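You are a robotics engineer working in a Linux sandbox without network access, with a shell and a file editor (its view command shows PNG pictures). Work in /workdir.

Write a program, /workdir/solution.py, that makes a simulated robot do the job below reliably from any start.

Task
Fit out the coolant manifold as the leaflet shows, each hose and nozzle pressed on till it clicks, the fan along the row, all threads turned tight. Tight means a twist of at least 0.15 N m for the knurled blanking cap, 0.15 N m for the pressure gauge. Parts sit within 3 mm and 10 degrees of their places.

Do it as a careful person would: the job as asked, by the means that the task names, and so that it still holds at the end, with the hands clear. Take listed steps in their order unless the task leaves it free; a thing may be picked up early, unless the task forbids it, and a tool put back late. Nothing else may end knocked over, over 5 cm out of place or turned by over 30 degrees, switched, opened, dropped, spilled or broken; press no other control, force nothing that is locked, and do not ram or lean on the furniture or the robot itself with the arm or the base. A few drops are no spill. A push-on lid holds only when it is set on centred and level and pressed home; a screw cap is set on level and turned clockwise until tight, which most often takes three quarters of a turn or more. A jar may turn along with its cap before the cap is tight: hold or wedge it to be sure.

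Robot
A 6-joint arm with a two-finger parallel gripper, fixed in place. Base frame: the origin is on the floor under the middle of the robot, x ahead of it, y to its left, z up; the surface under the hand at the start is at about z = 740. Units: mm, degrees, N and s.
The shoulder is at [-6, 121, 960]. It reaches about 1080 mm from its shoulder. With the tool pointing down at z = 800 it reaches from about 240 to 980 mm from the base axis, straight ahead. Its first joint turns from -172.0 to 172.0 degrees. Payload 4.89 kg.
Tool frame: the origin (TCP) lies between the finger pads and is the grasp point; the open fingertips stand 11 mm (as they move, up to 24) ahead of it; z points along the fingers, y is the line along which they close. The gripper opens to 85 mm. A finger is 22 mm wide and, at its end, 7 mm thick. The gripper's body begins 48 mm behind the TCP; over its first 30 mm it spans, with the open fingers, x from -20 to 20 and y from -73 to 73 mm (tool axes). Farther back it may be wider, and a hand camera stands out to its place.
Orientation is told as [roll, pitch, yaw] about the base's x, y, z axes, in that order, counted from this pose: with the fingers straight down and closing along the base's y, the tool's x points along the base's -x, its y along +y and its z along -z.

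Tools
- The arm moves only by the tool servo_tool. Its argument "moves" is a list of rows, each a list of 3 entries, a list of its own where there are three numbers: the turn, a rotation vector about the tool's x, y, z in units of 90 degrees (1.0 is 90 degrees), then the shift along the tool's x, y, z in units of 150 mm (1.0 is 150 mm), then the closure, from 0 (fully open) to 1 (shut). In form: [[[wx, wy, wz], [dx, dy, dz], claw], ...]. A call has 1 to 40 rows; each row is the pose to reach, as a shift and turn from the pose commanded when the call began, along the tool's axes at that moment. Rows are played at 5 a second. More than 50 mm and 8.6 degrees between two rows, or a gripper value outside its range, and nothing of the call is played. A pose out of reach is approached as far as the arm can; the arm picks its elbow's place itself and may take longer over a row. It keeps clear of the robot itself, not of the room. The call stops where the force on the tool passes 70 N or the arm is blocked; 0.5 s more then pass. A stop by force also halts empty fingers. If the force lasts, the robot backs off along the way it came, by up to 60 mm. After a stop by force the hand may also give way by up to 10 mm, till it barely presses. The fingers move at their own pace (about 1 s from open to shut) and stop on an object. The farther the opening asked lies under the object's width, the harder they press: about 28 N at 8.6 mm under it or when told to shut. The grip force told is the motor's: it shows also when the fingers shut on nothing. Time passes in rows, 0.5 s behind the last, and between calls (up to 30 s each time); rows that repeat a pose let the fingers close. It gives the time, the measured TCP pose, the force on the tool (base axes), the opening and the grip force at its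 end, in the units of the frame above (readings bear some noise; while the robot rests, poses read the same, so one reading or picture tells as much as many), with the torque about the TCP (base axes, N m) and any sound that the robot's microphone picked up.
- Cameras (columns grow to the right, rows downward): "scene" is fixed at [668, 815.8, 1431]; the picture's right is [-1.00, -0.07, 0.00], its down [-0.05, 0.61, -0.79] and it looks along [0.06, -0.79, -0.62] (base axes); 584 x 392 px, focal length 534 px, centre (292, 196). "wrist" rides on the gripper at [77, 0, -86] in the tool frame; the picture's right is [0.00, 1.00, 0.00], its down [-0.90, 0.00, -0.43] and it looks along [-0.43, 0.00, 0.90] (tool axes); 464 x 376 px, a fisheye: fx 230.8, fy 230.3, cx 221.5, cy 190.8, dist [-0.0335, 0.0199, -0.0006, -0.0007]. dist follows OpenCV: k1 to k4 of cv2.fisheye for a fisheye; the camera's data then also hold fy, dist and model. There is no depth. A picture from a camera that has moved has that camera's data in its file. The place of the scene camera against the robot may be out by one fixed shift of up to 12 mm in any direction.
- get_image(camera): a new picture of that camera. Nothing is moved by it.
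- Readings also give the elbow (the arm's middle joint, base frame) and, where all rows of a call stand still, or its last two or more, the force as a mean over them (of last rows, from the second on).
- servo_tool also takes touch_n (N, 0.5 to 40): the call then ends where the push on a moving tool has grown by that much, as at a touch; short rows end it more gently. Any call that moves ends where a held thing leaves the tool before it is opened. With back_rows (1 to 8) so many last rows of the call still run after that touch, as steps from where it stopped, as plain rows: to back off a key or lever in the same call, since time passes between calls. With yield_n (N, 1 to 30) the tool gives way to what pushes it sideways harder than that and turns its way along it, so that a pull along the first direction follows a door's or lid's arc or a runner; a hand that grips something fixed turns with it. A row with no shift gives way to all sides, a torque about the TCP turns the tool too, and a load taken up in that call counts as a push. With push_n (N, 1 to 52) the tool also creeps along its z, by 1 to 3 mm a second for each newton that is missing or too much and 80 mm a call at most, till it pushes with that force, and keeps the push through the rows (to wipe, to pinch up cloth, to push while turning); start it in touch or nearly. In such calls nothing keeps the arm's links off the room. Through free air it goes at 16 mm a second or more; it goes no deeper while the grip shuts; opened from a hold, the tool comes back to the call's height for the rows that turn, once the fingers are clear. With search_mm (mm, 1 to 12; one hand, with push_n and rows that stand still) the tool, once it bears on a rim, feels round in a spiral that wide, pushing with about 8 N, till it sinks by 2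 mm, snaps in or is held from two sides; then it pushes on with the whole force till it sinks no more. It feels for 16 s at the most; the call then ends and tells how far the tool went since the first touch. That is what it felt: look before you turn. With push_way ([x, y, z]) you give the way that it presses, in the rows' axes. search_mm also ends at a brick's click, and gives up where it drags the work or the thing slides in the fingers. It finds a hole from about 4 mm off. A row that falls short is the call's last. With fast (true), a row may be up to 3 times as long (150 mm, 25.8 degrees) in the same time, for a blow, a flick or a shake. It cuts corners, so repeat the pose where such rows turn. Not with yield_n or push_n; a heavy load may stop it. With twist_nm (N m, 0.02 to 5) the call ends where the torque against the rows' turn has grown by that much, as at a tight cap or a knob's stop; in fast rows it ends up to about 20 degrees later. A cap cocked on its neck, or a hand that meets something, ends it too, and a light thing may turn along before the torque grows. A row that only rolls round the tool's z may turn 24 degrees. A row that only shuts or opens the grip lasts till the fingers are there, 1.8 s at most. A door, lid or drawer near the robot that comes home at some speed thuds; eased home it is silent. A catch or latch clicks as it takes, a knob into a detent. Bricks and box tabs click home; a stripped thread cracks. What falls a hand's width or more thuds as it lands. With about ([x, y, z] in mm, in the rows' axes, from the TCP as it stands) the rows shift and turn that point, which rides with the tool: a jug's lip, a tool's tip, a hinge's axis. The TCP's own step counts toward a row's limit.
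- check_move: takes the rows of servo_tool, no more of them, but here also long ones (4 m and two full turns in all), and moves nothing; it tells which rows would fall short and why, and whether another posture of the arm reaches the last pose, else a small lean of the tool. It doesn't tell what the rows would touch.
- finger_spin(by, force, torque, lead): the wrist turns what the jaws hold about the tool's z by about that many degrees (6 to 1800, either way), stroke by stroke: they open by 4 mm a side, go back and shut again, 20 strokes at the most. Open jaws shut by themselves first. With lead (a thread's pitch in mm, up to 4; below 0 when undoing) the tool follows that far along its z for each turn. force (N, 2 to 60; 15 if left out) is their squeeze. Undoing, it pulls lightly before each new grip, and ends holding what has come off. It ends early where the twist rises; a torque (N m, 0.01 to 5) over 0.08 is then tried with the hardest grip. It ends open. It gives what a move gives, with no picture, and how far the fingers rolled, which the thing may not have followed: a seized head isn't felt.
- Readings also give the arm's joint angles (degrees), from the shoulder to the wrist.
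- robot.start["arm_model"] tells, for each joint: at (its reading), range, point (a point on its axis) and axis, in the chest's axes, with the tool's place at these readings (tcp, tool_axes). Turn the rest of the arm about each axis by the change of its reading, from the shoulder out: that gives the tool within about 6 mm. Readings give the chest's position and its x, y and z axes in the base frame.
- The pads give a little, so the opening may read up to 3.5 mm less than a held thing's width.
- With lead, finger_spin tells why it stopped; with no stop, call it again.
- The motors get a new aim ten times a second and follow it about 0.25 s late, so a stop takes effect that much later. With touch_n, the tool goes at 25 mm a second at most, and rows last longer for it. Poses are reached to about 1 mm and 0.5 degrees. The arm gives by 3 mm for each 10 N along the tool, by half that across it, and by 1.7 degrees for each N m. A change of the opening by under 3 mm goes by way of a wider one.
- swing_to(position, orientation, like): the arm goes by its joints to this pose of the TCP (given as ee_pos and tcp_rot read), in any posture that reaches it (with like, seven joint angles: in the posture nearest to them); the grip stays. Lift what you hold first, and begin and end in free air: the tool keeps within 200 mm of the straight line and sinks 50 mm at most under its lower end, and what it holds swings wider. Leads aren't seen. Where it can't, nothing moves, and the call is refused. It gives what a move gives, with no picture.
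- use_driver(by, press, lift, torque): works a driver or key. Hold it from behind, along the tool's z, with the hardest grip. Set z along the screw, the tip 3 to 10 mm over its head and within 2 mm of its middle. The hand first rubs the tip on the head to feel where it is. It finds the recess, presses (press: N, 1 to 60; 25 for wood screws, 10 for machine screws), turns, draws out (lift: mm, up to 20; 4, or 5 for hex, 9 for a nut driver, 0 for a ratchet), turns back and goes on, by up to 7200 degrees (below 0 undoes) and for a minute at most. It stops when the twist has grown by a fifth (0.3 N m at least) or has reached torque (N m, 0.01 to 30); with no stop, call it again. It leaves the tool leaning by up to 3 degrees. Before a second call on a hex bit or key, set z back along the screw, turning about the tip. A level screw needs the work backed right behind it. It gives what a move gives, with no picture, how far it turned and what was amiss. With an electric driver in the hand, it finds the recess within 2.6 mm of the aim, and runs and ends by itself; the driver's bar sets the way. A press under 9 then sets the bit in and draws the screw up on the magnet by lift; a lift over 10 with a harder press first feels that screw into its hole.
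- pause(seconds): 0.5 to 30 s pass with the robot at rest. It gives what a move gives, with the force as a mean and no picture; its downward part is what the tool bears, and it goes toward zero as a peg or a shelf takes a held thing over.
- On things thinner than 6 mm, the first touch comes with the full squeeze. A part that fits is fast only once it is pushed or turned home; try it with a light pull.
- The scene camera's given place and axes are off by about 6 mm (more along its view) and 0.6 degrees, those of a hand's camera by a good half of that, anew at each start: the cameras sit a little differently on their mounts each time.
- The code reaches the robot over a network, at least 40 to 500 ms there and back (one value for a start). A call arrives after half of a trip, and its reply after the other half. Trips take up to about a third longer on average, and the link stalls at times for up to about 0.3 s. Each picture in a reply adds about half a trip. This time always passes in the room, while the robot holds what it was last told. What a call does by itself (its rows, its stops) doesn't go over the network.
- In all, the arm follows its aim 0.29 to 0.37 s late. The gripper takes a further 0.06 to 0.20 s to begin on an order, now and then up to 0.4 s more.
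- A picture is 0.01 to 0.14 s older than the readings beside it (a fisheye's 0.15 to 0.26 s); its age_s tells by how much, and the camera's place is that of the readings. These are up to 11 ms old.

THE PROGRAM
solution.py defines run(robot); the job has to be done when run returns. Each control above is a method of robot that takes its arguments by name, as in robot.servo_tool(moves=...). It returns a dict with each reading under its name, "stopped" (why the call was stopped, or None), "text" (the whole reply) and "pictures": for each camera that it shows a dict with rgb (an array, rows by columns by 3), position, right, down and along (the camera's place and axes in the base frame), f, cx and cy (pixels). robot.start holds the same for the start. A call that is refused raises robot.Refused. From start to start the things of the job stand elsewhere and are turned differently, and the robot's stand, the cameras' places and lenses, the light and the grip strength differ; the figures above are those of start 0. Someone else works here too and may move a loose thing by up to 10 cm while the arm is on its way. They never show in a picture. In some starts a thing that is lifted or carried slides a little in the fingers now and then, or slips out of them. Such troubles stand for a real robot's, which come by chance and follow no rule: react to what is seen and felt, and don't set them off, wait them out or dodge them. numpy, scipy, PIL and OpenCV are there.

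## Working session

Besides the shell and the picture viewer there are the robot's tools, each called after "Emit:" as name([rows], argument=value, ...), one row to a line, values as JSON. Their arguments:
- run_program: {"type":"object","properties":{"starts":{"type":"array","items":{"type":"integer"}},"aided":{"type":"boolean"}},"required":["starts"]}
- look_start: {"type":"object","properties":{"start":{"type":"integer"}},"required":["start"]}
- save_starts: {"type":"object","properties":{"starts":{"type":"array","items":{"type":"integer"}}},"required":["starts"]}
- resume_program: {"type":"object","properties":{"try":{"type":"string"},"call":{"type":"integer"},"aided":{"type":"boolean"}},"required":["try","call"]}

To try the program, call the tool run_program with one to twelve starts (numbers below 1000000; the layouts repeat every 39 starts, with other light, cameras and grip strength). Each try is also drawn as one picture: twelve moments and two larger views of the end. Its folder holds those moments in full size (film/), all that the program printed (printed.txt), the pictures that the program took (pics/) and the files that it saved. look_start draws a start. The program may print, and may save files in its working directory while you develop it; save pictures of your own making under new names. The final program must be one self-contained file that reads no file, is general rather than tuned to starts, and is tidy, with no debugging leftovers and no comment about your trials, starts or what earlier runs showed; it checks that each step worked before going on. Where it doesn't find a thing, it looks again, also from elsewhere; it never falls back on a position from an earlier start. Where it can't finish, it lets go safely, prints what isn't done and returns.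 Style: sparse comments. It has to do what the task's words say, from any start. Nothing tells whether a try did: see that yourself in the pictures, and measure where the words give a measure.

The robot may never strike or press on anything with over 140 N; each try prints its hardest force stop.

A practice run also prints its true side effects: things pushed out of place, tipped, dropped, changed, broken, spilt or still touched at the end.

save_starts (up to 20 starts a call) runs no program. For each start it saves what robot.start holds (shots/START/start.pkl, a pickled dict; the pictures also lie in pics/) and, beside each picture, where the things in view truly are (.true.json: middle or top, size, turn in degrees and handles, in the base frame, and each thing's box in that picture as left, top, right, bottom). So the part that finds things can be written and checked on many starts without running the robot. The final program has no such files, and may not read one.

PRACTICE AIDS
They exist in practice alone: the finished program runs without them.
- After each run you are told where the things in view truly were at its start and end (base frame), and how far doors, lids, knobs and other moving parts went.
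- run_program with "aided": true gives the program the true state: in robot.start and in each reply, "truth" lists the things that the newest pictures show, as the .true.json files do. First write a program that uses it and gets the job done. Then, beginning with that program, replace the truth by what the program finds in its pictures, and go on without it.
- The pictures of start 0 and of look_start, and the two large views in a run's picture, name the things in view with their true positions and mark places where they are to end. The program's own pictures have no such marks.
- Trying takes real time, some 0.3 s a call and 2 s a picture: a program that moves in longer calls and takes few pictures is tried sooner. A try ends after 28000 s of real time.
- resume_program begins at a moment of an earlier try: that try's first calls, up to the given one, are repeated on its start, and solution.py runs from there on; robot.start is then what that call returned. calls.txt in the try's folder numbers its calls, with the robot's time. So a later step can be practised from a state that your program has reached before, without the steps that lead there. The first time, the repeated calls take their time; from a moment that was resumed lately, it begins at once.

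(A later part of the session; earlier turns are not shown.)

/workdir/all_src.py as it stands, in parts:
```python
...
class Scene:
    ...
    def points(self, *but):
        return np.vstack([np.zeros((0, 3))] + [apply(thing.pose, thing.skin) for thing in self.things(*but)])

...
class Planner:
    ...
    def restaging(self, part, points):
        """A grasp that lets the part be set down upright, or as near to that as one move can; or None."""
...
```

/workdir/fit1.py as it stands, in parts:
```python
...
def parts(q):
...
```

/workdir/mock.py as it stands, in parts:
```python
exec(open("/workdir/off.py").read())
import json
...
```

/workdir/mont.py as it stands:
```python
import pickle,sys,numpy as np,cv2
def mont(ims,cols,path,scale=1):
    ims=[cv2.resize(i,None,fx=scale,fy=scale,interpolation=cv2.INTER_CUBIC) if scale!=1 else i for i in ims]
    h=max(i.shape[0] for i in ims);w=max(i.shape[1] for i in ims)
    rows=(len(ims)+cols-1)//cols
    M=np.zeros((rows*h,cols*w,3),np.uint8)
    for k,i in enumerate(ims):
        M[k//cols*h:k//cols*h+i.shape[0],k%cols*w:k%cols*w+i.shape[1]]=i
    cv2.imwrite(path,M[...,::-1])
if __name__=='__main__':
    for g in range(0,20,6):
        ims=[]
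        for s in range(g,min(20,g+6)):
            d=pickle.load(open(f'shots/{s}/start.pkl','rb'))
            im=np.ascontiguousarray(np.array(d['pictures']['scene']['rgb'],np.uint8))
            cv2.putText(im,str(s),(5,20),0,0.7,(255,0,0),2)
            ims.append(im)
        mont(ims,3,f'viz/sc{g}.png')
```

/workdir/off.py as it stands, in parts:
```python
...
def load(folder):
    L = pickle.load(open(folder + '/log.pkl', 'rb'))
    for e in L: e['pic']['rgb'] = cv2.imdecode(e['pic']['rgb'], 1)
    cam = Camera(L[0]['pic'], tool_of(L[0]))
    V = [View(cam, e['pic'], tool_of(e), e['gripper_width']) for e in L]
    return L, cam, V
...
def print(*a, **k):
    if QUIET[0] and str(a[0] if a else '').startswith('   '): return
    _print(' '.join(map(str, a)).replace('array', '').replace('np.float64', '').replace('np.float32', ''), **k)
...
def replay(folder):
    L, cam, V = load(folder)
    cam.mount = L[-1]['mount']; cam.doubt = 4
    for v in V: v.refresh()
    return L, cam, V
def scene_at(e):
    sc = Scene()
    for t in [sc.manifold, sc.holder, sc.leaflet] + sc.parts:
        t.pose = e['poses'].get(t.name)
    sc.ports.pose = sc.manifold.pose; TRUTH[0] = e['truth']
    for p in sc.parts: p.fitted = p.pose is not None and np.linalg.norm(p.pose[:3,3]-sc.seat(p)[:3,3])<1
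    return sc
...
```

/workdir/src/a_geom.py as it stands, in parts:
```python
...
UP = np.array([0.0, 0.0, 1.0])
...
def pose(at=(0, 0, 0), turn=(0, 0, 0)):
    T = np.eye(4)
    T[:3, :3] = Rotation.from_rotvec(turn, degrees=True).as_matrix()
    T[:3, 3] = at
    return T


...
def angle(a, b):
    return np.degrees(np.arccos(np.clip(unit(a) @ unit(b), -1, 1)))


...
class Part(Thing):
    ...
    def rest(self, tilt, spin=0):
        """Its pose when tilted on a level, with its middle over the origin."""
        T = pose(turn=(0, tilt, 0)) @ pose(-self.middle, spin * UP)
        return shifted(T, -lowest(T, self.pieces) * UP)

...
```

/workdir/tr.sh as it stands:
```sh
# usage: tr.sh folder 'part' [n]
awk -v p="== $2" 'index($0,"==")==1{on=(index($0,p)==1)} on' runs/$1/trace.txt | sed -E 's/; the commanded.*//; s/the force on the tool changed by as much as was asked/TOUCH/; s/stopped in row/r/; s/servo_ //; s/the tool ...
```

```bash
cd /workdir && grep -n -v -E '^  \.|bore' runs/020_start12/trace.txt | cut -c1-170 | sed -n '1,110p'
```

```text
9:   found fan nozzle (480, 0.95, 0.64, 1.0, 35) (([ 781., -369.,  760.]), 0, (([-0.4,  0.4,  0. ]), 0))
10:   found bell nozzle (974, 0.98, 0.6, 0.94, 26) (([ 595., -249.,  756.]), 0, (([0.5, 0.4, 0.5]), 0))
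11:   found five-link hose (2202, 0.98, 0.64, 0.99, 15) (([876., 214., 798.]), 0, (([-0.2,  0.4,  0. ]), 0))
12:   found two-link hose (1046, 0.86, 0.82, 0.92, 44) (([611., 121., 762.]), 0, (([ 0.4, -0.3,  0. ]), 0))
13:   found fine nozzle (1647, 0.93, 0.98, 0.97, 39) (([919.,  62., 762.]), 0, (([-0. ,  0.1,  0. ]), 0))
14:   found pressure gauge (4645, 0.92, 0.96, 1.0, 313) (([710., 110., 754.]), 0, (([-0.1,  0.1,  0.5]), 0))
15:   found three-link hose (1737, 0.74, 0.75, 0.87, 31) (([859., 106., 770.]), 0, (([0.1, 0.1, 0. ]), 0))
18:   found left blanking cap (1711, 0.95, 0.98, 0.8, 247) (([902., -63., 748.]), 0, (([ 0.3, -0.2,  0.5]), 0))
21:   found right blanking cap (729, 0.9, 0.66, 0.86, 213) (([ 808., -208.,  748.]), 0, (([-0.3, -0.4,  0.5]), 0))
22:   found four-link hose (815, 0.84, 0.46, 0.96, 57) (([746., 329., 778.]), 0, (([-0.2, -0.6,  0. ]), 0))
23:   found wide nozzle (1445, 0.83, 0.86, 0.92, 188) (([701.,  38., 756.]), 0, (([0.6, 0.6, 0.5]), 0))
27:== pressure gauge
29:   confirm pressure gauge fit 1.00 agree 0.93 seen 0.83 hid 0.00 shift [ 0.6 -0.   0. ] err (([0.5, 0.1, 0.5]), 0)
32:   confirm pressure gauge fit 0.92 agree 0.90 seen 0.76 hid 0.00 shift [0.  0.1 0. ] err (([0.5, 0.1, 0.5]), 0)
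34:   extent pressure gauge 220.8 271.7 fit 1.00 err (([ 0.5, -0.1, -0.5]), 0)
37:   extent pressure gauge 220.7 273.1 fit 0.83 err (([0.1, 1.1, 0. ]), 0)
49:   inspect pressure gauge fit 1.00 rate [0.78 0.1 ] aside 0.9 turn [ 2. -1. -1.] seat err (([-0.1,  0.1, -0.5]), 0)
50:== left blanking cap
52:   confirm left blanking cap fit 0.95 agree 0.97 seen 0.99 hid 0.00 shift [0.1 0.4 0. ] err (([0.4, 0.1, 0.5]), 0)
58:   confirm left blanking cap fit 0.85 agree 0.93 seen 0.99 hid 0.00 shift [0.3 0.5 0. ] err (([0.7, 0.6, 0.5]), 0)
62:   extent left blanking cap 209.3 256.0 fit 1.00 err (([ 0.8,  0.4, -0.5]), 0)
65:the left blanking cap left the fingers
74:   found left blanking cap (713, 0.88, 0.95, 0.94, 68) (([888., -28., 752.]), 90, (([-0.4,  0.8, -0.8]), 90))
75:restage left blanking cap tilt 90 slant 90 to 90
78:   confirm left blanking cap fit 1.00 agree 0.91 seen 0.97 hid 0.00 shift [-0.6  0.7  0. ] err (([-1.1,  1.4, -0.8]), 90)
82:   confirm left blanking cap fit 0.86 agree 0.75 seen 0.90 hid 0.00 shift [-0.3 -0.1  0. ] err (([-1.5,  1.3, -0.8]), 90)
96:   found left blanking cap (657, 0.87, 0.94, 0.86, 34) (([602., -82., 752.]), 90, (([-0.5,  0.5, -0.8]), 90))
97:restage left blanking cap tilt 90 slant 45 to 0
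99:   confirm left blanking cap fit 0.96 agree 0.66 seen 0.86 hid 0.00 shift [1.  0.6 0. ] err (([ 0.4,  0.6, -0.8]), 90)
103:   confirm left blanking cap fit 0.90 agree 0.79 seen 0.89 hid 0.00 shift [-0.1 -0.4  0. ] err (([ 0.4,  0.4, -0.8]), 90)
116:   found left blanking cap (883, 0.95, 0.96, 0.86, 32) (([600., -81., 748.]), 0, (([0.4, 0.5, 0.5]), 0))
118:   confirm left blanking cap fit 0.86 agree 0.96 seen 0.98 hid 0.00 shift [0.  0.4 0. ] err (([0.5, 0.9, 0.5]), 0)
123:   confirm left blanking cap fit 0.82 agree 0.90 seen 0.99 hid 0.00 shift [0.6 0.2 0. ] err (([1.1, 1. , 0.5]), 0)
127:   extent left blanking cap 209.2 255.5 fit 1.03 err (([ 1. ,  1. , -0.5]), 0)
130:the left blanking cap left the fingers
139:   found left blanking cap (582, 0.8, 0.94, 0.87, 84) (([598., -81., 752.]), 90, (([ 0.2,  0.1, -0.8]), 90))
140:restage left blanking cap tilt 90 slant -90 to 90
142:   confirm left blanking cap fit 1.00 agree 0.91 seen 0.90 hid 0.00 shift [ 0.3 -0.3  0. ] err (([ 0.6, -0.2, -0.8]), 90)
146:   confirm left blanking cap fit 0.93 agree 0.87 seen 0.92 hid 0.00 shift [0.2 0.4 0. ] err (([ 0.8, -0. , -0.8]), 90)
159:   found left blanking cap (679, 0.88, 0.94, 0.86, 36) (([601., -82., 752.]), 90, (([ 0.6,  0.1, -0.8]), 90))
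160:restage left blanking cap tilt 90 slant -90 to 90
162:   confirm left blanking cap fit 1.00 agree 0.90 seen 0.90 hid 0.00 shift [ 0.3 -0.2  0. ] err (([ 0.9, -0. , -0.8]), 90)
165:   confirm left blanking cap fit 0.95 agree 0.91 seen 0.92 hid 0.00 shift [0.  0.1 0. ] err (([ 1. ,  0.2, -0.8]), 90)
178:   found left blanking cap (683, 0.91, 0.92, 0.9, 31) (([599., -80., 752.]), 90, (([ 0.2, -0. ,  0.2]), 89))
179:restage left blanking cap tilt 90 slant 90 to 90
182:   confirm left blanking cap fit 0.91 agree 0.62 seen 0.91 hid 0.00 shift [-0.9 -0.1  0. ] err (([-0.6, -0.1,  0.2]), 89)
185:   confirm left blanking cap fit 0.86 agree 0.29 seen 0.84 hid 0.00 shift [-0. -0.  0.] err (([-0.7, -0.1,  0.2]), 89)
198:   found left blanking cap (668, 0.89, 0.93, 0.92, 36) (([601., -80., 752.]), 90, (([-0.1,  0.5,  0.2]), 89))
199:restage left blanking cap tilt 90 slant 90 to 90
202:   confirm left blanking cap fit 0.89 agree 0.60 seen 0.89 hid 0.00 shift [-0.7 -0.1  0. ] err (([-0.7,  0.5,  0.2]), 89)
205:   confirm left blanking cap fit 0.93 agree 0.20 seen 0.84 hid 0.00 shift [-0.1 -0.4  0. ] err (([-0.9,  0.2,  0.2]), 89)
218:   found left blanking cap (663, 0.89, 0.93, 0.91, 36) (([600., -79., 752.]), 90, (([ 0.1, -0.5,  0.2]), 89))
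219:restage left blanking cap tilt 90 slant 90 to 90
222:   confirm left blanking cap fit 0.88 agree 0.67 seen 0.91 hid 0.00 shift [-0.4  0.   0. ] err (([-0.4, -0.4,  0.2]), 89)
226:   confirm left blanking cap fit 0.87 agree 0.23 seen 0.85 hid 0.00 shift [-0.5 -0.3  0. ] err (([-0.8, -0.4,  0.2]), 89)
239:   found left blanking cap (639, 0.87, 0.91, 0.92, 37) (([601., -80., 752.]), 90, (([-0.5, -0.4,  0.2]), 89))
240:restage left blanking cap tilt 90 slant 90 to 90
243:   confirm left blanking cap fit 0.86 agree 0.60 seen 0.90 hid 0.00 shift [-0.8 -0.   0. ] err (([-1.3, -0.4,  0.2]), 89)
247:   confirm left blanking cap fit 0.90 agree 0.24 seen 0.86 hid 0.00 shift [-0.1 -0.2  0. ] err (([-1.4, -0.5,  0.2]), 89)
260:   found left blanking cap (671, 0.89, 0.93, 0.93, 32) (([600., -80., 752.]), 90, (([0. , 0.6, 0.2]), 89))
261:restage left blanking cap tilt 90 slant 90 to 90
264:   confirm left blanking cap fit 0.89 agree 0.65 seen 0.91 hid 0.00 shift [-0.8 -0.2  0. ] err (([-0.8,  0.4,  0.2]), 89)
268:   confirm left blanking cap fit 0.88 agree 0.20 seen 0.85 hid 0.00 shift [-0.1  0.   0. ] err (([-0.9,  0.6,  0.2]), 89)
281:   found left blanking cap (651, 0.9, 0.92, 0.88, 38) (([601., -79., 752.]), 90, (([ 0.4, -0.5,  0.2]), 89))
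282:restage left blanking cap tilt 90 slant 90 to 90
285:   confirm left blanking cap fit 0.84 agree 0.63 seen 0.88 hid 0.00 shift [-0.5  0.4  0. ] err (([-0.2, -0.3,  0.2]), 89)
288:   confirm left blanking cap fit 0.89 agree 0.29 seen 0.82 hid 0.00 shift [-0.2 -0.2  0. ] err (([-0.4, -0.3,  0.2]), 89)
301:   found left blanking cap (655, 0.89, 0.93, 0.91, 35) (([600., -80., 752.]), 90, (([ 0.4, -0.5,  0.2]), 89))
302:== right blanking cap
304:   confirm right blanking cap fit 0.93 agree 0.96 seen 0.98 hid 0.00 shift [0.3 0.3 0. ] err (([ 0. , -0. ,  0.5]), 0)
309:   confirm right blanking cap fit 0.84 agree 0.92 seen 0.98 hid 0.00 shift [ 0.9 -0.   0. ] err (([ 0.9, -0.1,  0.5]), 0)
313:   extent right blanking cap 209.3 256.0 fit 0.97 err (([ 1.1,  0.3, -0.5]), 0)
316:the right blanking cap left the fingers
325:   found right blanking cap (277, 0.66, 0.55, 0.72, 40) (([ 843., -340.,  748.]), 180, (([-0.1,  0.1,  0.5]), 180))
326:restage right blanking cap tilt 180 slant 135 to 90
329:   confirm right blanking cap fit 0.92 agree 0.72 seen 0.96 hid 0.00 shift [-0.3  0.7  0. ] err (([-0.4,  0.8,  0.5]), 180)
335:   confirm right blanking cap fit 0.70 agree 0.78 seen 0.97 hid 0.00 shift [-0.4  0.2  0. ] err (([-0.8,  0.9,  0.5]), 180)
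351:   found right blanking cap (678, 0.88, 0.92, 0.9, 35) (([ 759., -238.,  752.]), 90, (([ 0.1, -0.6, -0.8]), 90))
352:restage right blanking cap tilt 90 slant -45 to 0
354:   confirm right blanking cap fit 0.96 agree 0.95 seen 0.99 hid 0.00 shift [1.1 1.2 0. ] err (([ 1.3,  0.5, -0.8]), 90)
357:   confirm right blanking cap fit 0.70 agree 0.96 seen 0.97 hid 0.00 shift [2.2 0.8 0. ] err (([ 2.8,  2.1, -0.8]), 90)
370:   found right blanking cap (874, 0.96, 0.96, 0.88, 34) (([ 761., -242.,  748.]), 0, (([ 0.3, -0.4,  0.5]), 0))
372:   confirm right blanking cap fit 0.92 agree 0.96 seen 0.99 hid 0.00 shift [0.6 0.2 0. ] err (([ 0.9, -0.2,  0.5]), 0)
378:   confirm right blanking cap fit 0.88 agree 0.93 seen 0.98 hid 0.00 shift [0.1 0.2 0. ] err (([0.9, 0. , 0.5]), 0)
382:   extent right blanking cap 207.9 254.2 fit 1.00 err (([ 1.3,  0.1, -0.5]), 0)
385:   extent right blanking cap 207.8 254.3 fit 0.97 err (([ 0.2,  0.9, -0.7]), 1)
397:   inspect right blanking cap fit 0.82 rate [0.88 0.13] aside 1.2 turn [ 1. -3. -0.] seat err (([-0.1,  0.1, -0.5]), 0)
398:== five-link hose
400:   confirm five-link hose fit 1.00 agree 0.98 seen 0.98 hid 0.00 shift [0.6 0.8 0. ] err (([0.4, 1.2, 0. ]), 0)
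403:   confirm five-link hose fit 0.68 agree 0.99 seen 0.98 hid 0.00 shift [-0.1 -0.4  0. ] err (([0.2, 0.8, 0. ]), 0)
405:   extent five-link hose 189.2 318.7 fit 0.98 err (([ 0. , -0.1,  0. ]), 0)
408:   extent five-link hose 189.2 318.9 fit 1.00 err (([ 0.1,  1. , -0.3]), 0)
419:   inspect five-link hose fit 0.97 rate [0.99 0.96] aside 0.2 turn [ 0. -0. -4.] seat err (([-0.1,  0.1,  0. ]), 0)
420:== three-link hose
422:   confirm three-link hose fit 0.84 agree 0.96 seen 0.95 hid 0.00 shift [0.8 0.1 0. ] err (([0.9, 0.2, 0. ]), 0)
426:   confirm three-link hose fit 0.78 agree 0.95 seen 0.92 hid 0.08 shift [ 1.1 -0.2  0. ] err (([ 2., -0.,  0.]), 0)
428:   extent three-link hose 194.5 285.0 fit 0.84 err (([2. , 0.1, 0. ]), 0)
431:   extent three-link hose 193.7 285.0 fit 0.88 err (([ 0.6,  1.8, -0.1]), 0)
443:   inspect three-link hose fit 0.95 rate [0.6  0.36] aside 0.4 turn [0. 0. 3.] seat err (([-0.1,  0.1,  0. ]), 0)
444:== four-link hose
447:   confirm four-link hose fit 0.97 agree 0.88 seen 0.91 hid 0.00 shift [0.1 1.4 0. ] err (([-0.1,  0.8,  0. ]), 0)
451:   confirm four-link hose fit 0.46 agree 0.77 seen 0.84 hid 0.00 shift [-0.2 -0.6  0. ] err (([-0.3,  0.2,  0. ]), 0)
453:   extent four-link hose 201.0 319.2 fit 0.91 err (([0.2, 0.4, 0. ]), 0)
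456:   extent four-link hose 201.2 319.3 fit 0.93 err (([-0.2,  0.5,  0.2]), 0)
468:   inspect four-link hose fit 0.89 rate [0.83 0.39] aside 0.4 turn [-0. -0. -2.] seat err (([-0.1,  0.1,  0. ]), 0)
469:== two-link hose
472:   confirm two-link hose fit 0.86 agree 0.91 seen 0.98 hid 0.00 shift [-0.2  0.8  0. ] err (([0.1, 0.5, 0. ]), 0)
476:   confirm two-link hose fit 0.78 agree 0.98 seen 0.99 hid 0.00 shift [0.1 0.3 0. ] err (([0.2, 0.8, 0. ]), 0)
478:   extent two-link hose 205.9 279.1 fit 0.95 err (([0.8, 1.1, 0. ]), 0)
481:   extent two-link hose 205.9 279.1 fit 1.00 err (([0.5, 1.2, 0.3]), 0)
```

View /workdir/runs/020_start12/film.png

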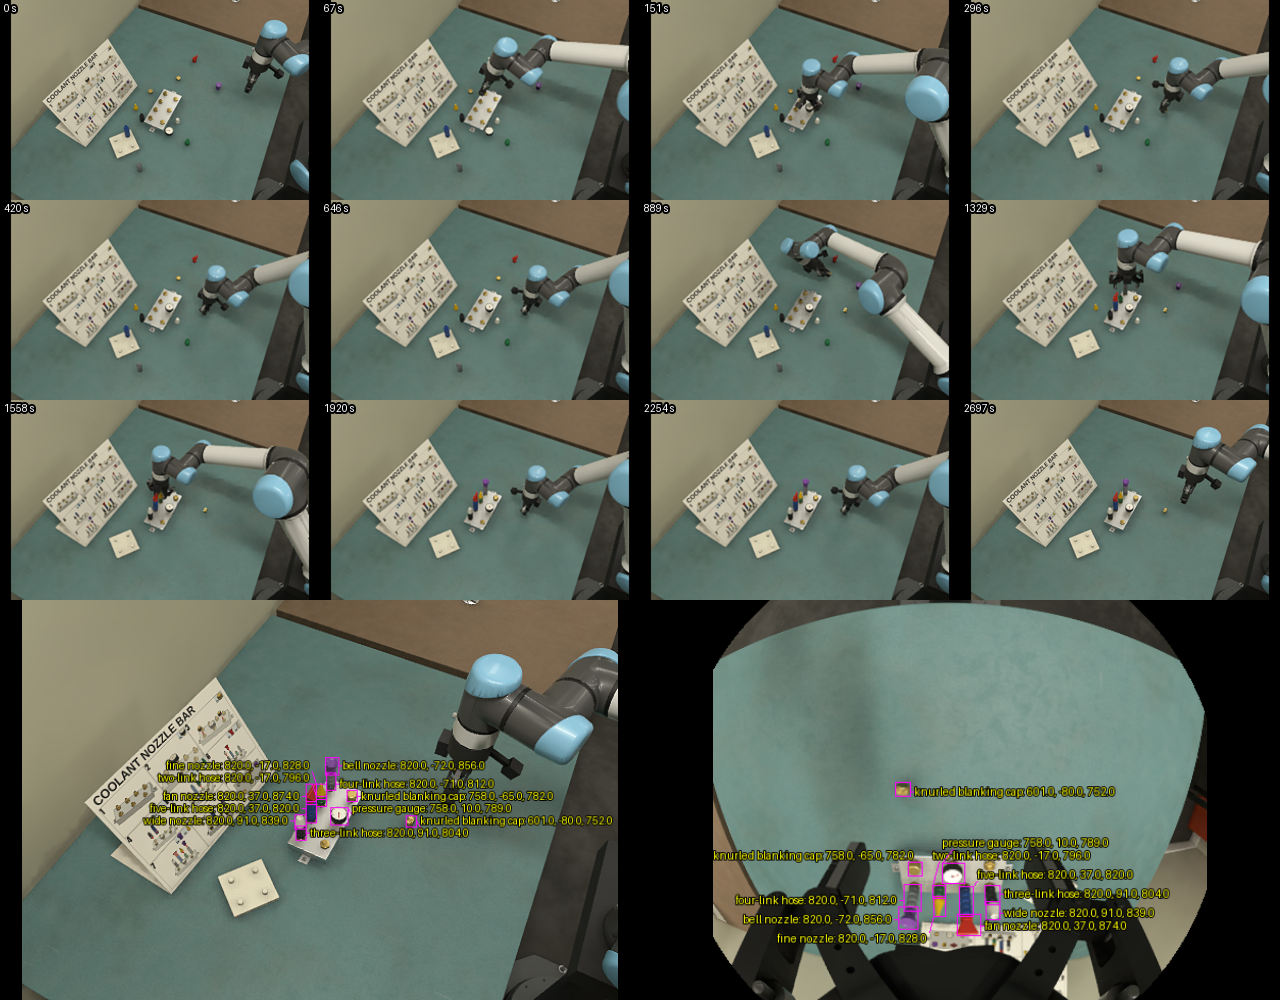

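```bash
cd /workdir && sed -n '56,66p;120,131p;140,160p;308,317p' runs/020_start12/trace.txt | sed -E 's/; the commanded.*//; s/the force on the tool changed by as much as was asked/TOUCH/' | cut -c1-250; cat > t8.py <<'EOF'
exec(open('/workdir/off.py').read())
L,cam,V=replay('runs/020_start12')
es=[e for e in L if e.get('poses') and e['poses'].get('left blanking cap') is not None and abs(e['poses']['left blanking cap'][2,2])<.3]
seen=set()
for e in es:
    sc=scene_at(e); p=sc.parts[1]; key=tuple(p.pose[:3,3].round(-0))
    if e['tag'] or e['held'] or e['gripper_width']<80: continue
    pl=Planner(sc,cam); g=pl.restaging(p,sc.points(p))
    print(e['n'],p.pose[:3,3].round(),p.pose[:3,2].round(2),p.pose[:3,1].round(2),g and (g.slant,round(angle(g.rest[:3,2],UP))))
    if len(seen)>5: break
    seen.add(key)
EOF
OMP_NUM_THREADS=1 python t8.py
```

```text
  .50 t223 servo_ 9 {'touch_n': 6} [904.0, -62.5, 767.8] [0.1, -0.2, 36.9] F[-1.5, 0.3, -0.5] Tz0.0 w36.4 g0.2 
  .51 t224 servo_ 3 {'touch_n': 6} [901.8, -63.2, 767.9] [-0.3, 0.4, 36.9] F[0.1, 0.1, 0.6] Tz-0.02 w36.4 g0.0 
   confirm left blanking cap fit 0.85 agree 0.93 seen 0.99 hid 0.00 shift [0.3 0.5 0. ] err (([0.7, 0.6, 0.5]), 0)
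      bore []
      bore [-0.03]
  .53 t226 servo_ 1  [901.8, -63.2, 767.8] [-0.3, 0.4, 36.9] F[-0.15, -0.09, -0.14] Tz0.01 w24.3 g32.5 
   extent left blanking cap 209.3 256.0 fit 1.00 err (([ 0.8,  0.4, -0.5]), 0)
  .55 t228 servo_ 5 {'touch_n': 8} [900.0, -62.8, 784.3] [-0.3, 0.4, 36.9] F[-1.0, -0.2, 0.5] Tz0.02 w24.3 g33.1 
  .56 t231 servo_ 17  [847.4, -3.1, 844.4] [-0.5, 0.1, 53.8] F[0.2, 1.6, 1.4] Tz0.01 w0.0 g23.8 stopped in row 10: the held thing left the tool
the left blanking cap left the fingers
  .57 t232 servo_ 1  [848.2, -6.5, 844.0] [-0.5, 0.1, 53.4] F[0.05, -0.27, -0.16] Tz0.01 w36.1 g0.0 
      bore [-0.]
  .108 t369 servo_ 1  [600.0, -80.9, 802.8] [-0.1, -0.1, 40.7] F[-0.08, 0.13, 0.08] Tz-0.02 w37.0 g0.1 
  .109 t372 servo_ 9 {'touch_n': 6} [599.6, -79.6, 767.4] [0.0, -0.1, 48.6] F[0.3, 0.2, 0.0] Tz0.01 w37.0 g0.1 
   confirm left blanking cap fit 0.82 agree 0.90 seen 0.99 hid 0.00 shift [0.6 0.2 0. ] err (([1.1, 1. , 0.5]), 0)
      bore []
      bore [-0.02]
  .111 t374 servo_ 1  [599.5, -79.6, 767.6] [0.0, -0.1, 48.6] F[-0.01, 0.02, 0.17] Tz0.02 w25.1 g33.1 
   extent left blanking cap 209.2 255.5 fit 1.03 err (([ 1. ,  1. , -0.5]), 0)
  .113 t376 servo_ 5 {'touch_n': 8} [600.5, -79.4, 784.4] [0.0, -0.1, 48.6] F[1.2, -0.6, 0.1] Tz0.0 w25.1 g32.8 
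  .114 t379 servo_ 16  [681.9, 5.2, 844.4] [0.0, 0.1, 65.1] F[0.3, 1.4, -1.5] Tz-0.02 w0.0 g26.7 stopped in row 10: the held thing left the tool
the left blanking cap left the fingers
  .115 t380 servo_ 1  [681.2, 3.3, 845.4] [0.0, 0.1, 64.9] F[-0.12, 0.02, -0.06] Tz0.0 w35.8 g0.0 
restage left blanking cap tilt 90 slant -90 to 90
  .124 t403 servo_ 19  [593.8, -80.8, 813.1] [0.0, 0.1, -11.9] F[-0.05, 0.01, -0.16] Tz0.03 w85.5 g0.1 
   confirm left blanking cap fit 1.00 agree 0.91 seen 0.90 hid 0.00 shift [ 0.3 -0.3  0. ] err (([ 0.6, -0.2, -0.8]), 90)
  .126 t406 servo_ 1  [593.8, -80.8, 813.2] [0.0, 0.1, -11.9] F[-0.14, -0.1, -0.13] Tz-0.01 w35.3 g0.1 
  .127 t409 servo_ 10 {'touch_n': 6} [592.8, -79.9, 767.5] [0.0, 0.2, -11.4] F[-0.2, 0.2, -0.6] Tz-0.04 w35.3 g0.2 
  .128 t410 servo_ 3 {'touch_n': 6} [594.7, -80.5, 766.5] [0.0, 0.2, -11.4] F[-0.3, -0.1, -0.3] Tz-0.02 w35.3 g0.0 
   confirm left blanking cap fit 0.93 agree 0.87 seen 0.92 hid 0.00 shift [0.2 0.4 0. ] err (([ 0.8, -0. , -0.8]), 90)
  .130 t412 servo_ 1  [594.7, -80.5, 766.6] [-0.4, -0.2, -11.4] F[-0.12, -0.26, 0.17] Tz0.0 w24.5 g32.7 
  .131 t414 servo_ 5 {'touch_n': 8} [595.3, -80.3, 783.1] [-0.4, -0.1, -11.4] F[-0.2, 1.0, 0.0] Tz-0.01 w24.5 g33.4 
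  .132 t416 servo_ 4  [597.1, -79.4, 788.0] [-0.4, -0.2, -9.7] F[0.15, 0.09, -0.28] Tz-0.03 w24.5 g33.0 
  .133 t420 servo_ 24 {'touch_n': 2.5} [597.6, -79.9, 766.7] [-0.4, -0.2, -9.7] F[0.6, -0.2, -1.1] Tz0.02 w24.5 g32.9 stopped in row 17: TOUCH
  .134 t421 servo_ 1  [597.6, -79.9, 766.7] [-0.4, -0.2, -9.7] F[0.12, 0.15, 0.17] Tz-0.01 w36.5 g0.0 
  .135 t423 servo_ 4  [597.8, -80.6, 812.0] [-0.4, -0.2, -9.7] F[1.0, -0.2, 0.4] Tz-0.02 w36.5 g0.0 
  .136 t425 servo_ 1  [597.7, -80.7, 811.9] [-0.4, -0.2, -9.7] F[0.34, -0.02, 0.1] Tz0.0 w84.6 g0.1 
  .137 t430 servo_ 21  [625.3, -41.2, 922.1] [0.3, -0.2, -117.4] F[0.31, 0.13, 0.51] Tz-0.02 w84.6 g0.1 
  .139 t435 servo_ 21  [562.1, -77.0, 922.0] [-0.1, -0.2, -7.6] F[0.38, 0.07, 0.12] Tz-0.01 w84.6 g0.0 
  .141 t440 servo_ 21  [618.0, -123.8, 922.1] [0.0, 0.0, 102.5] F[-0.01, 0.01, -0.02] Tz0.02 w84.6 g0.1 
      bore [0.02]
      bore []
   found left blanking cap (679, 0.88, 0.94, 0.86, 36) (([601., -82., 752.]), 90, (([ 0.6,  0.1, -0.8]), 90))
restage left blanking cap tilt 90 slant -90 to 90
  .281 t780 servo_ 10 {'touch_n': 6} [808.2, -209.2, 767.3] [0.3, -0.2, 19.4] F[0.1, -0.3, 0.5] Tz0.0 w36.3 g0.0 
   confirm right blanking cap fit 0.84 agree 0.92 seen 0.98 hid 0.00 shift [ 0.9 -0.   0. ] err (([ 0.9, -0.1,  0.5]), 0)
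      bore []
      bore [-0.02]
  .283 t782 servo_ 1  [808.2, -209.2, 767.5] [0.3, -0.2, 19.4] F[-0.02, -0.07, 0.26] Tz0.04 w24.4 g33.1 
   extent right blanking cap 209.3 256.0 fit 0.97 err (([ 1.1,  0.3, -0.5]), 0)
  .285 t784 servo_ 5 {'touch_n': 8} [808.3, -210.1, 785.3] [0.3, -0.1, 19.4] F[0.0, 0.0, -0.6] Tz0.01 w24.4 g32.4 
  .286 t786 servo_ 17  [792.6, -162.2, 846.7] [0.3, -0.3, 32.5] F[-0.6, 0.0, -0.1] Tz-0.01 w0.0 g26.6 stopped in row 9: the held thing left the tool
the right blanking cap left the fingers
  .287 t788 servo_ 1  [792.9, -163.6, 848.0] [0.1, -0.3, 32.3] F[0.0, 0.14, -0.14] Tz-0.02 w36.1 g0.0 
68 [892. -35. 752.] [-0.52  0.85  0.  ] [-0.85 -0.52  0.  ] (90, 90)
88 [594. -81. 752.] [ 0.99 -0.1  -0.  ] [-0.1  -0.99  0.  ] (45, 0)
125 [606. -82. 752.] [-0.98  0.21 -0.  ] [0.21 0.98 0.  ] (-90, 90)
144 [608. -83. 752.] [-0.99  0.16 -0.  ] [0.16 0.99 0.  ] (-90, 90)
163 [607. -81. 752.] [-0.99  0.12  0.  ] [-0.12 -0.99  0.  ] (90, 90)
182 [608. -81. 752.] [-0.99  0.11  0.  ] [-0.11 -0.99  0.  ] (90, 90)
201 [607. -80. 752.] [-0.99  0.12  0.  ] [-0.12 -0.99  0.  ] (90, 90)
```

```bash
cd /workdir && grep -B1 'left the fingers' runs/0*/trace.txt | grep -v '^--' | sed -E 's/F\[[^]]*\]//' | cut -c1-200; for d in runs/01[3-6]* runs/020*; do echo $d $(grep -c 'slid in' $d/trace.txt) slid $(grep -c 'no longer\|not as it' $d/trace.txt) moved $(grep -c 'left the fingers' $d/trace.txt) drop; done; for p in five-link three-link four-link two-link fan wide bell fine; do echo "-- $p"; sh tr.sh 020_start12 $p | grep -E 'touch_n: (3|14|20)|push_n|inspect '$p | head -4| cut -c1-170; done
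```

```text
runs/012_start0/trace.txt-  .50 t139 servo_ 4  [718.4, -153.7, 793.3] [-0.2, 0.0, 39.0]  Tz0.02 w0.0 g22.6 stopped in row 4: the held thing left the tool; the commanded pose is now the measured one
runs/012_start0/trace.txt:the pressure gauge left the fingers
runs/012_start0/trace.txt-  .68 t176 servo_ 16  [758.6, 10.1, 852.9] [0.3, 0.2, 81.8]  Tz-0.03 w0.0 g22.8 stopped in row 16: the held thing left the tool; the commanded pose is now the measured one
runs/012_start0/trace.txt:the pressure gauge left the fingers
runs/012_start1/trace.txt-  .47 t205 servo_ 19  [690.8, 48.0, 858.6] [0.0, -0.1, 56.1]  Tz-0.02 w0.0 g27.1 stopped in row 9: the held thing left the tool; the commanded pose is now the measured one
runs/012_start1/trace.txt:the left blanking cap left the fingers
runs/013_start1/trace.txt-  .157 t634 servo_ 21  [900.9, 145.0, 888.9] [-0.1, 0.2, 66.4]  Tz0.01 w0.0 g27.2 stopped in row 8: the held thing left the tool; the commanded pose is now the measured one
runs/013_start1/trace.txt:the four-link hose left the fingers
runs/015_start21/trace.txt-  .261 t859 servo_ 5 {'touch_n': 8} [940.3, 177.0, 785.9] [-0.1, -0.3, 47.6]  Tz0.0 w0.0 g22.0 
runs/015_start21/trace.txt:the left blanking cap left the fingers
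runs/015_start21/trace.txt-  .547 t1795 servo_ 17  [840.1, -169.3, 846.6] [0.0, -0.3, 58.1]  Tz0.0 w0.0 g21.3 stopped in row 12: the held thing left the tool; the commanded pose is now the measured on
runs/015_start21/trace.txt:the fine nozzle left the fingers
runs/016_start21/trace.txt-  .190 t666 servo_ 14  [808.3, -67.7, 842.4] [-0.6, 0.0, 59.7]  Tz-0.02 w0.0 g18.3 stopped in row 12: the held thing left the tool; the commanded pose is now the measured on
runs/016_start21/trace.txt:the right blanking cap left the fingers
runs/020_start12/trace.txt-  .56 t231 servo_ 17  [847.4, -3.1, 844.4] [-0.5, 0.1, 53.8]  Tz0.01 w0.0 g23.8 stopped in row 10: the held thing left the tool; the commanded pose is now the measured one
runs/020_start12/trace.txt:the left blanking cap left the fingers
runs/020_start12/trace.txt-  .114 t379 servo_ 16  [681.9, 5.2, 844.4] [0.0, 0.1, 65.1]  Tz-0.02 w0.0 g26.7 stopped in row 10: the held thing left the tool; the commanded pose is now the measured one
runs/020_start12/trace.txt:the left blanking cap left the fingers
runs/020_start12/trace.txt-  .286 t786 servo_ 17  [792.6, -162.2, 846.7] [0.3, -0.3, 32.5]  Tz-0.01 w0.0 g26.6 stopped in row 9: the held thing left the tool; the commanded pose is now the measured on
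runs/020_start12/trace.txt:the right blanking cap left the fingers
runs/013_start0 0 slid 0 moved 0 drop
runs/013_start1 0 slid 0 moved 1 drop
runs/013_start5 0 slid 0 moved 0 drop
runs/013_start7 0 slid 10 moved 0 drop
runs/014_start10 0 slid 0 moved 0 drop
runs/014_start2 0 slid 0 moved 0 drop
runs/014_start21 0 slid 0 moved 0 drop
runs/014_start28 0 slid 0 moved 0 drop
runs/015_start10 0 slid 1 moved 0 drop
runs/015_start2 0 slid 0 moved 0 drop
runs/015_start21 0 slid 50 moved 2 drop
runs/015_start28 0 slid 0 moved 0 drop
runs/016_start21 3 slid 1 moved 1 drop
runs/016_start29 0 slid 2 moved 0 drop
runs/016_start3 2 slid 1 moved 0 drop
runs/016_start36 0 slid 3 moved 0 drop
runs/020_start12 1 slid 0 moved 3 drop
-- five-link
 .371 t1075 28 touch_n: 14 819.8, 37.8, 829.3 -0.1, -0.2, 82.4 F1.7, -0.3, -0.5 Tz0.02 w22.3 g32.4 heard: snap | r 27: TOUCH
 .373 t1078 19 touch_n: 3 819.9, 37.8, 829.3 -0.1, -0.2, 82.5 F-0.4, 0.6, -0.9 Tz-0.03 w22.3 g32.8 r 5: TOUCH
 inspect five-link hose fit 0.97 rate 0.99 0.96 aside 0.2 turn 0. -0. -4. seat err -0.1, 0.1, 0. , 0
-- three-link
 .396 t1134 28 touch_n: 14 821.7, 95.8, 813.1 -0.1, -0.2, 69.8 F-0.9, 0.6, 1.1 Tz0.01 w22.2 g32.7 heard: snap | r 28: TOUCH
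 .398 t1137 19 touch_n: 3 821.7, 95.8, 813.1 -0.1, -0.2, 69.8 F0.2, 2.1, 0.9 Tz0.0 w22.2 g33.3 r 5: TOUCH
 inspect three-link hose fit 0.95 rate 0.6 0.36 aside 0.4 turn 0. 0. 3. seat err -0.1, 0.1, 0. , 0
-- four-link
 .422 t1198 28 touch_n: 14 820.4, -71.9, 813.9 0.1, -0.2, 113.3 F-1.2, -0.8, 0.8 Tz-0.04 w21.7 g32.6 heard: snap | r 27: TOUCH
 .424 t1202 19 touch_n: 3 820.4, -71.9, 814.0 0.2, -0.2, 113.3 F-0.4, -0.9, -0.8 Tz0.01 w21.7 g33.2 r 7: TOUCH
 inspect four-link hose fit 0.89 rate 0.83 0.39 aside 0.4 turn -0. -0. -2. seat err -0.1, 0.1, 0. , 0
-- two-link
 .447 t1257 28 touch_n: 14 820.9, -15.4, 803.9 0.3, 0.2, 67.0 F-0.7, 1.7, 0.2 Tz-0.02 w23.3 g33.1 heard: snap | r 26: TOUCH
 .449 t1260 19 touch_n: 3 820.8, -15.4, 803.9 0.3, 0.0, 67.1 F0.3, 0.2, 0.1 Tz-0.03 w23.3 g33.6 r 7: TOUCH
 inspect two-link hose fit 0.89 rate 0.83 0.81 aside 0.4 turn 0. -1. 1. seat err -0.1, 0.1, 0. , 0
-- fan
 .471 t1313 28 touch_n: 14 820.1, 37.4, 883.9 -0.2, -0.2, 89.5 F0.6, 1.1, -3.2 Tz0.01 w22.4 g32.9 r 24: TOUCH
 .472 t1317 17 touch_n: 20 820.0, 37.8, 881.4 -0.2, -0.2, 90.1 F-0.1, -0.1, 0.6 Tz0.0 w22.4 g33.0 heard: snap | r 17: TOUCH
 .474 t1321 19 touch_n: 3 820.1, 37.7, 881.5 -0.2, -0.3, 90.1 F-1.5, 0.9, 0.2 Tz-0.04 w22.4 g33.1 r 7: TOUCH
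 inspect fan nozzle fit 0.91 rate 0.98 0.95 aside 0.2 turn -0. 0. 0. seat err -0.1, 0.1, 0. , 0
-- wide
 .520 t1432 28 touch_n: 14 820.3, 91.1, 851.0 0.0, -0.2, 98.9 F-3.5, 1.7, -3.4 Tz0.0 w22.7 g32.4 heard: snap | r 22: TOUCH
 .522 t1435 19 touch_n: 3 820.1, 91.1, 851.0 -0.3, -0.2, 98.6 F-0.8, 2.9, 1.4 Tz0.0 w22.7 g32.7 r 4: TOUCH
 inspect wide nozzle fit 0.94 rate 0.98 0.42 aside 0.8 turn -1. 2. 8. seat err -0.1, 0.1, -1.5, 0
-- bell
 .544 t1487 28 touch_n: 14 820.1, -71.2, 877.7 0.4, 0.4, 69.7 F1.9, 0.3, -4.9 Tz0.01 w31.1 g33.2 heard: snap | r 23: TOUCH
 .546 t1491 19 touch_n: 3 820.3, -71.1, 878.1 0.4, 0.5, 69.7 F-0.7, 0.4, -0.8 Tz0.02 w31.1 g32.8 r 9: TOUCH
 inspect bell nozzle fit 0.97 rate 0.99 0.83 aside 0.4 turn -0. -2. -0. seat err -0.1, 1.1, -1.5, 2
-- fine
 .570 t1550 28 touch_n: 14 820.1, -16.4, 836.3 0.6, -0.5, 96.4 F0.6, 0.0, 0.4 Tz-0.02 w22.3 g32.8 r 21: TOUCH
 .571 t1554 18 touch_n: 20 819.9, -16.4, 832.6 0.0, 0.0, 96.5 F-1.1, 1.6, 2.9 Tz0.02 w22.3 g32.8 heard: snap | r 16: TOUCH
 .573 t1557 19 touch_n: 3 819.7, -16.5, 832.7 -0.1, -0.1, 96.0 F2.4, 3.7, 0.0 Tz0.03 w22.3 g32.7 r 7: TOUCH
 inspect fine nozzle fit 0.95 rate 0.86 0.7 aside 0.3 turn 0. -0. 1. seat err -0.1, 0.1, 0. , 0
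```

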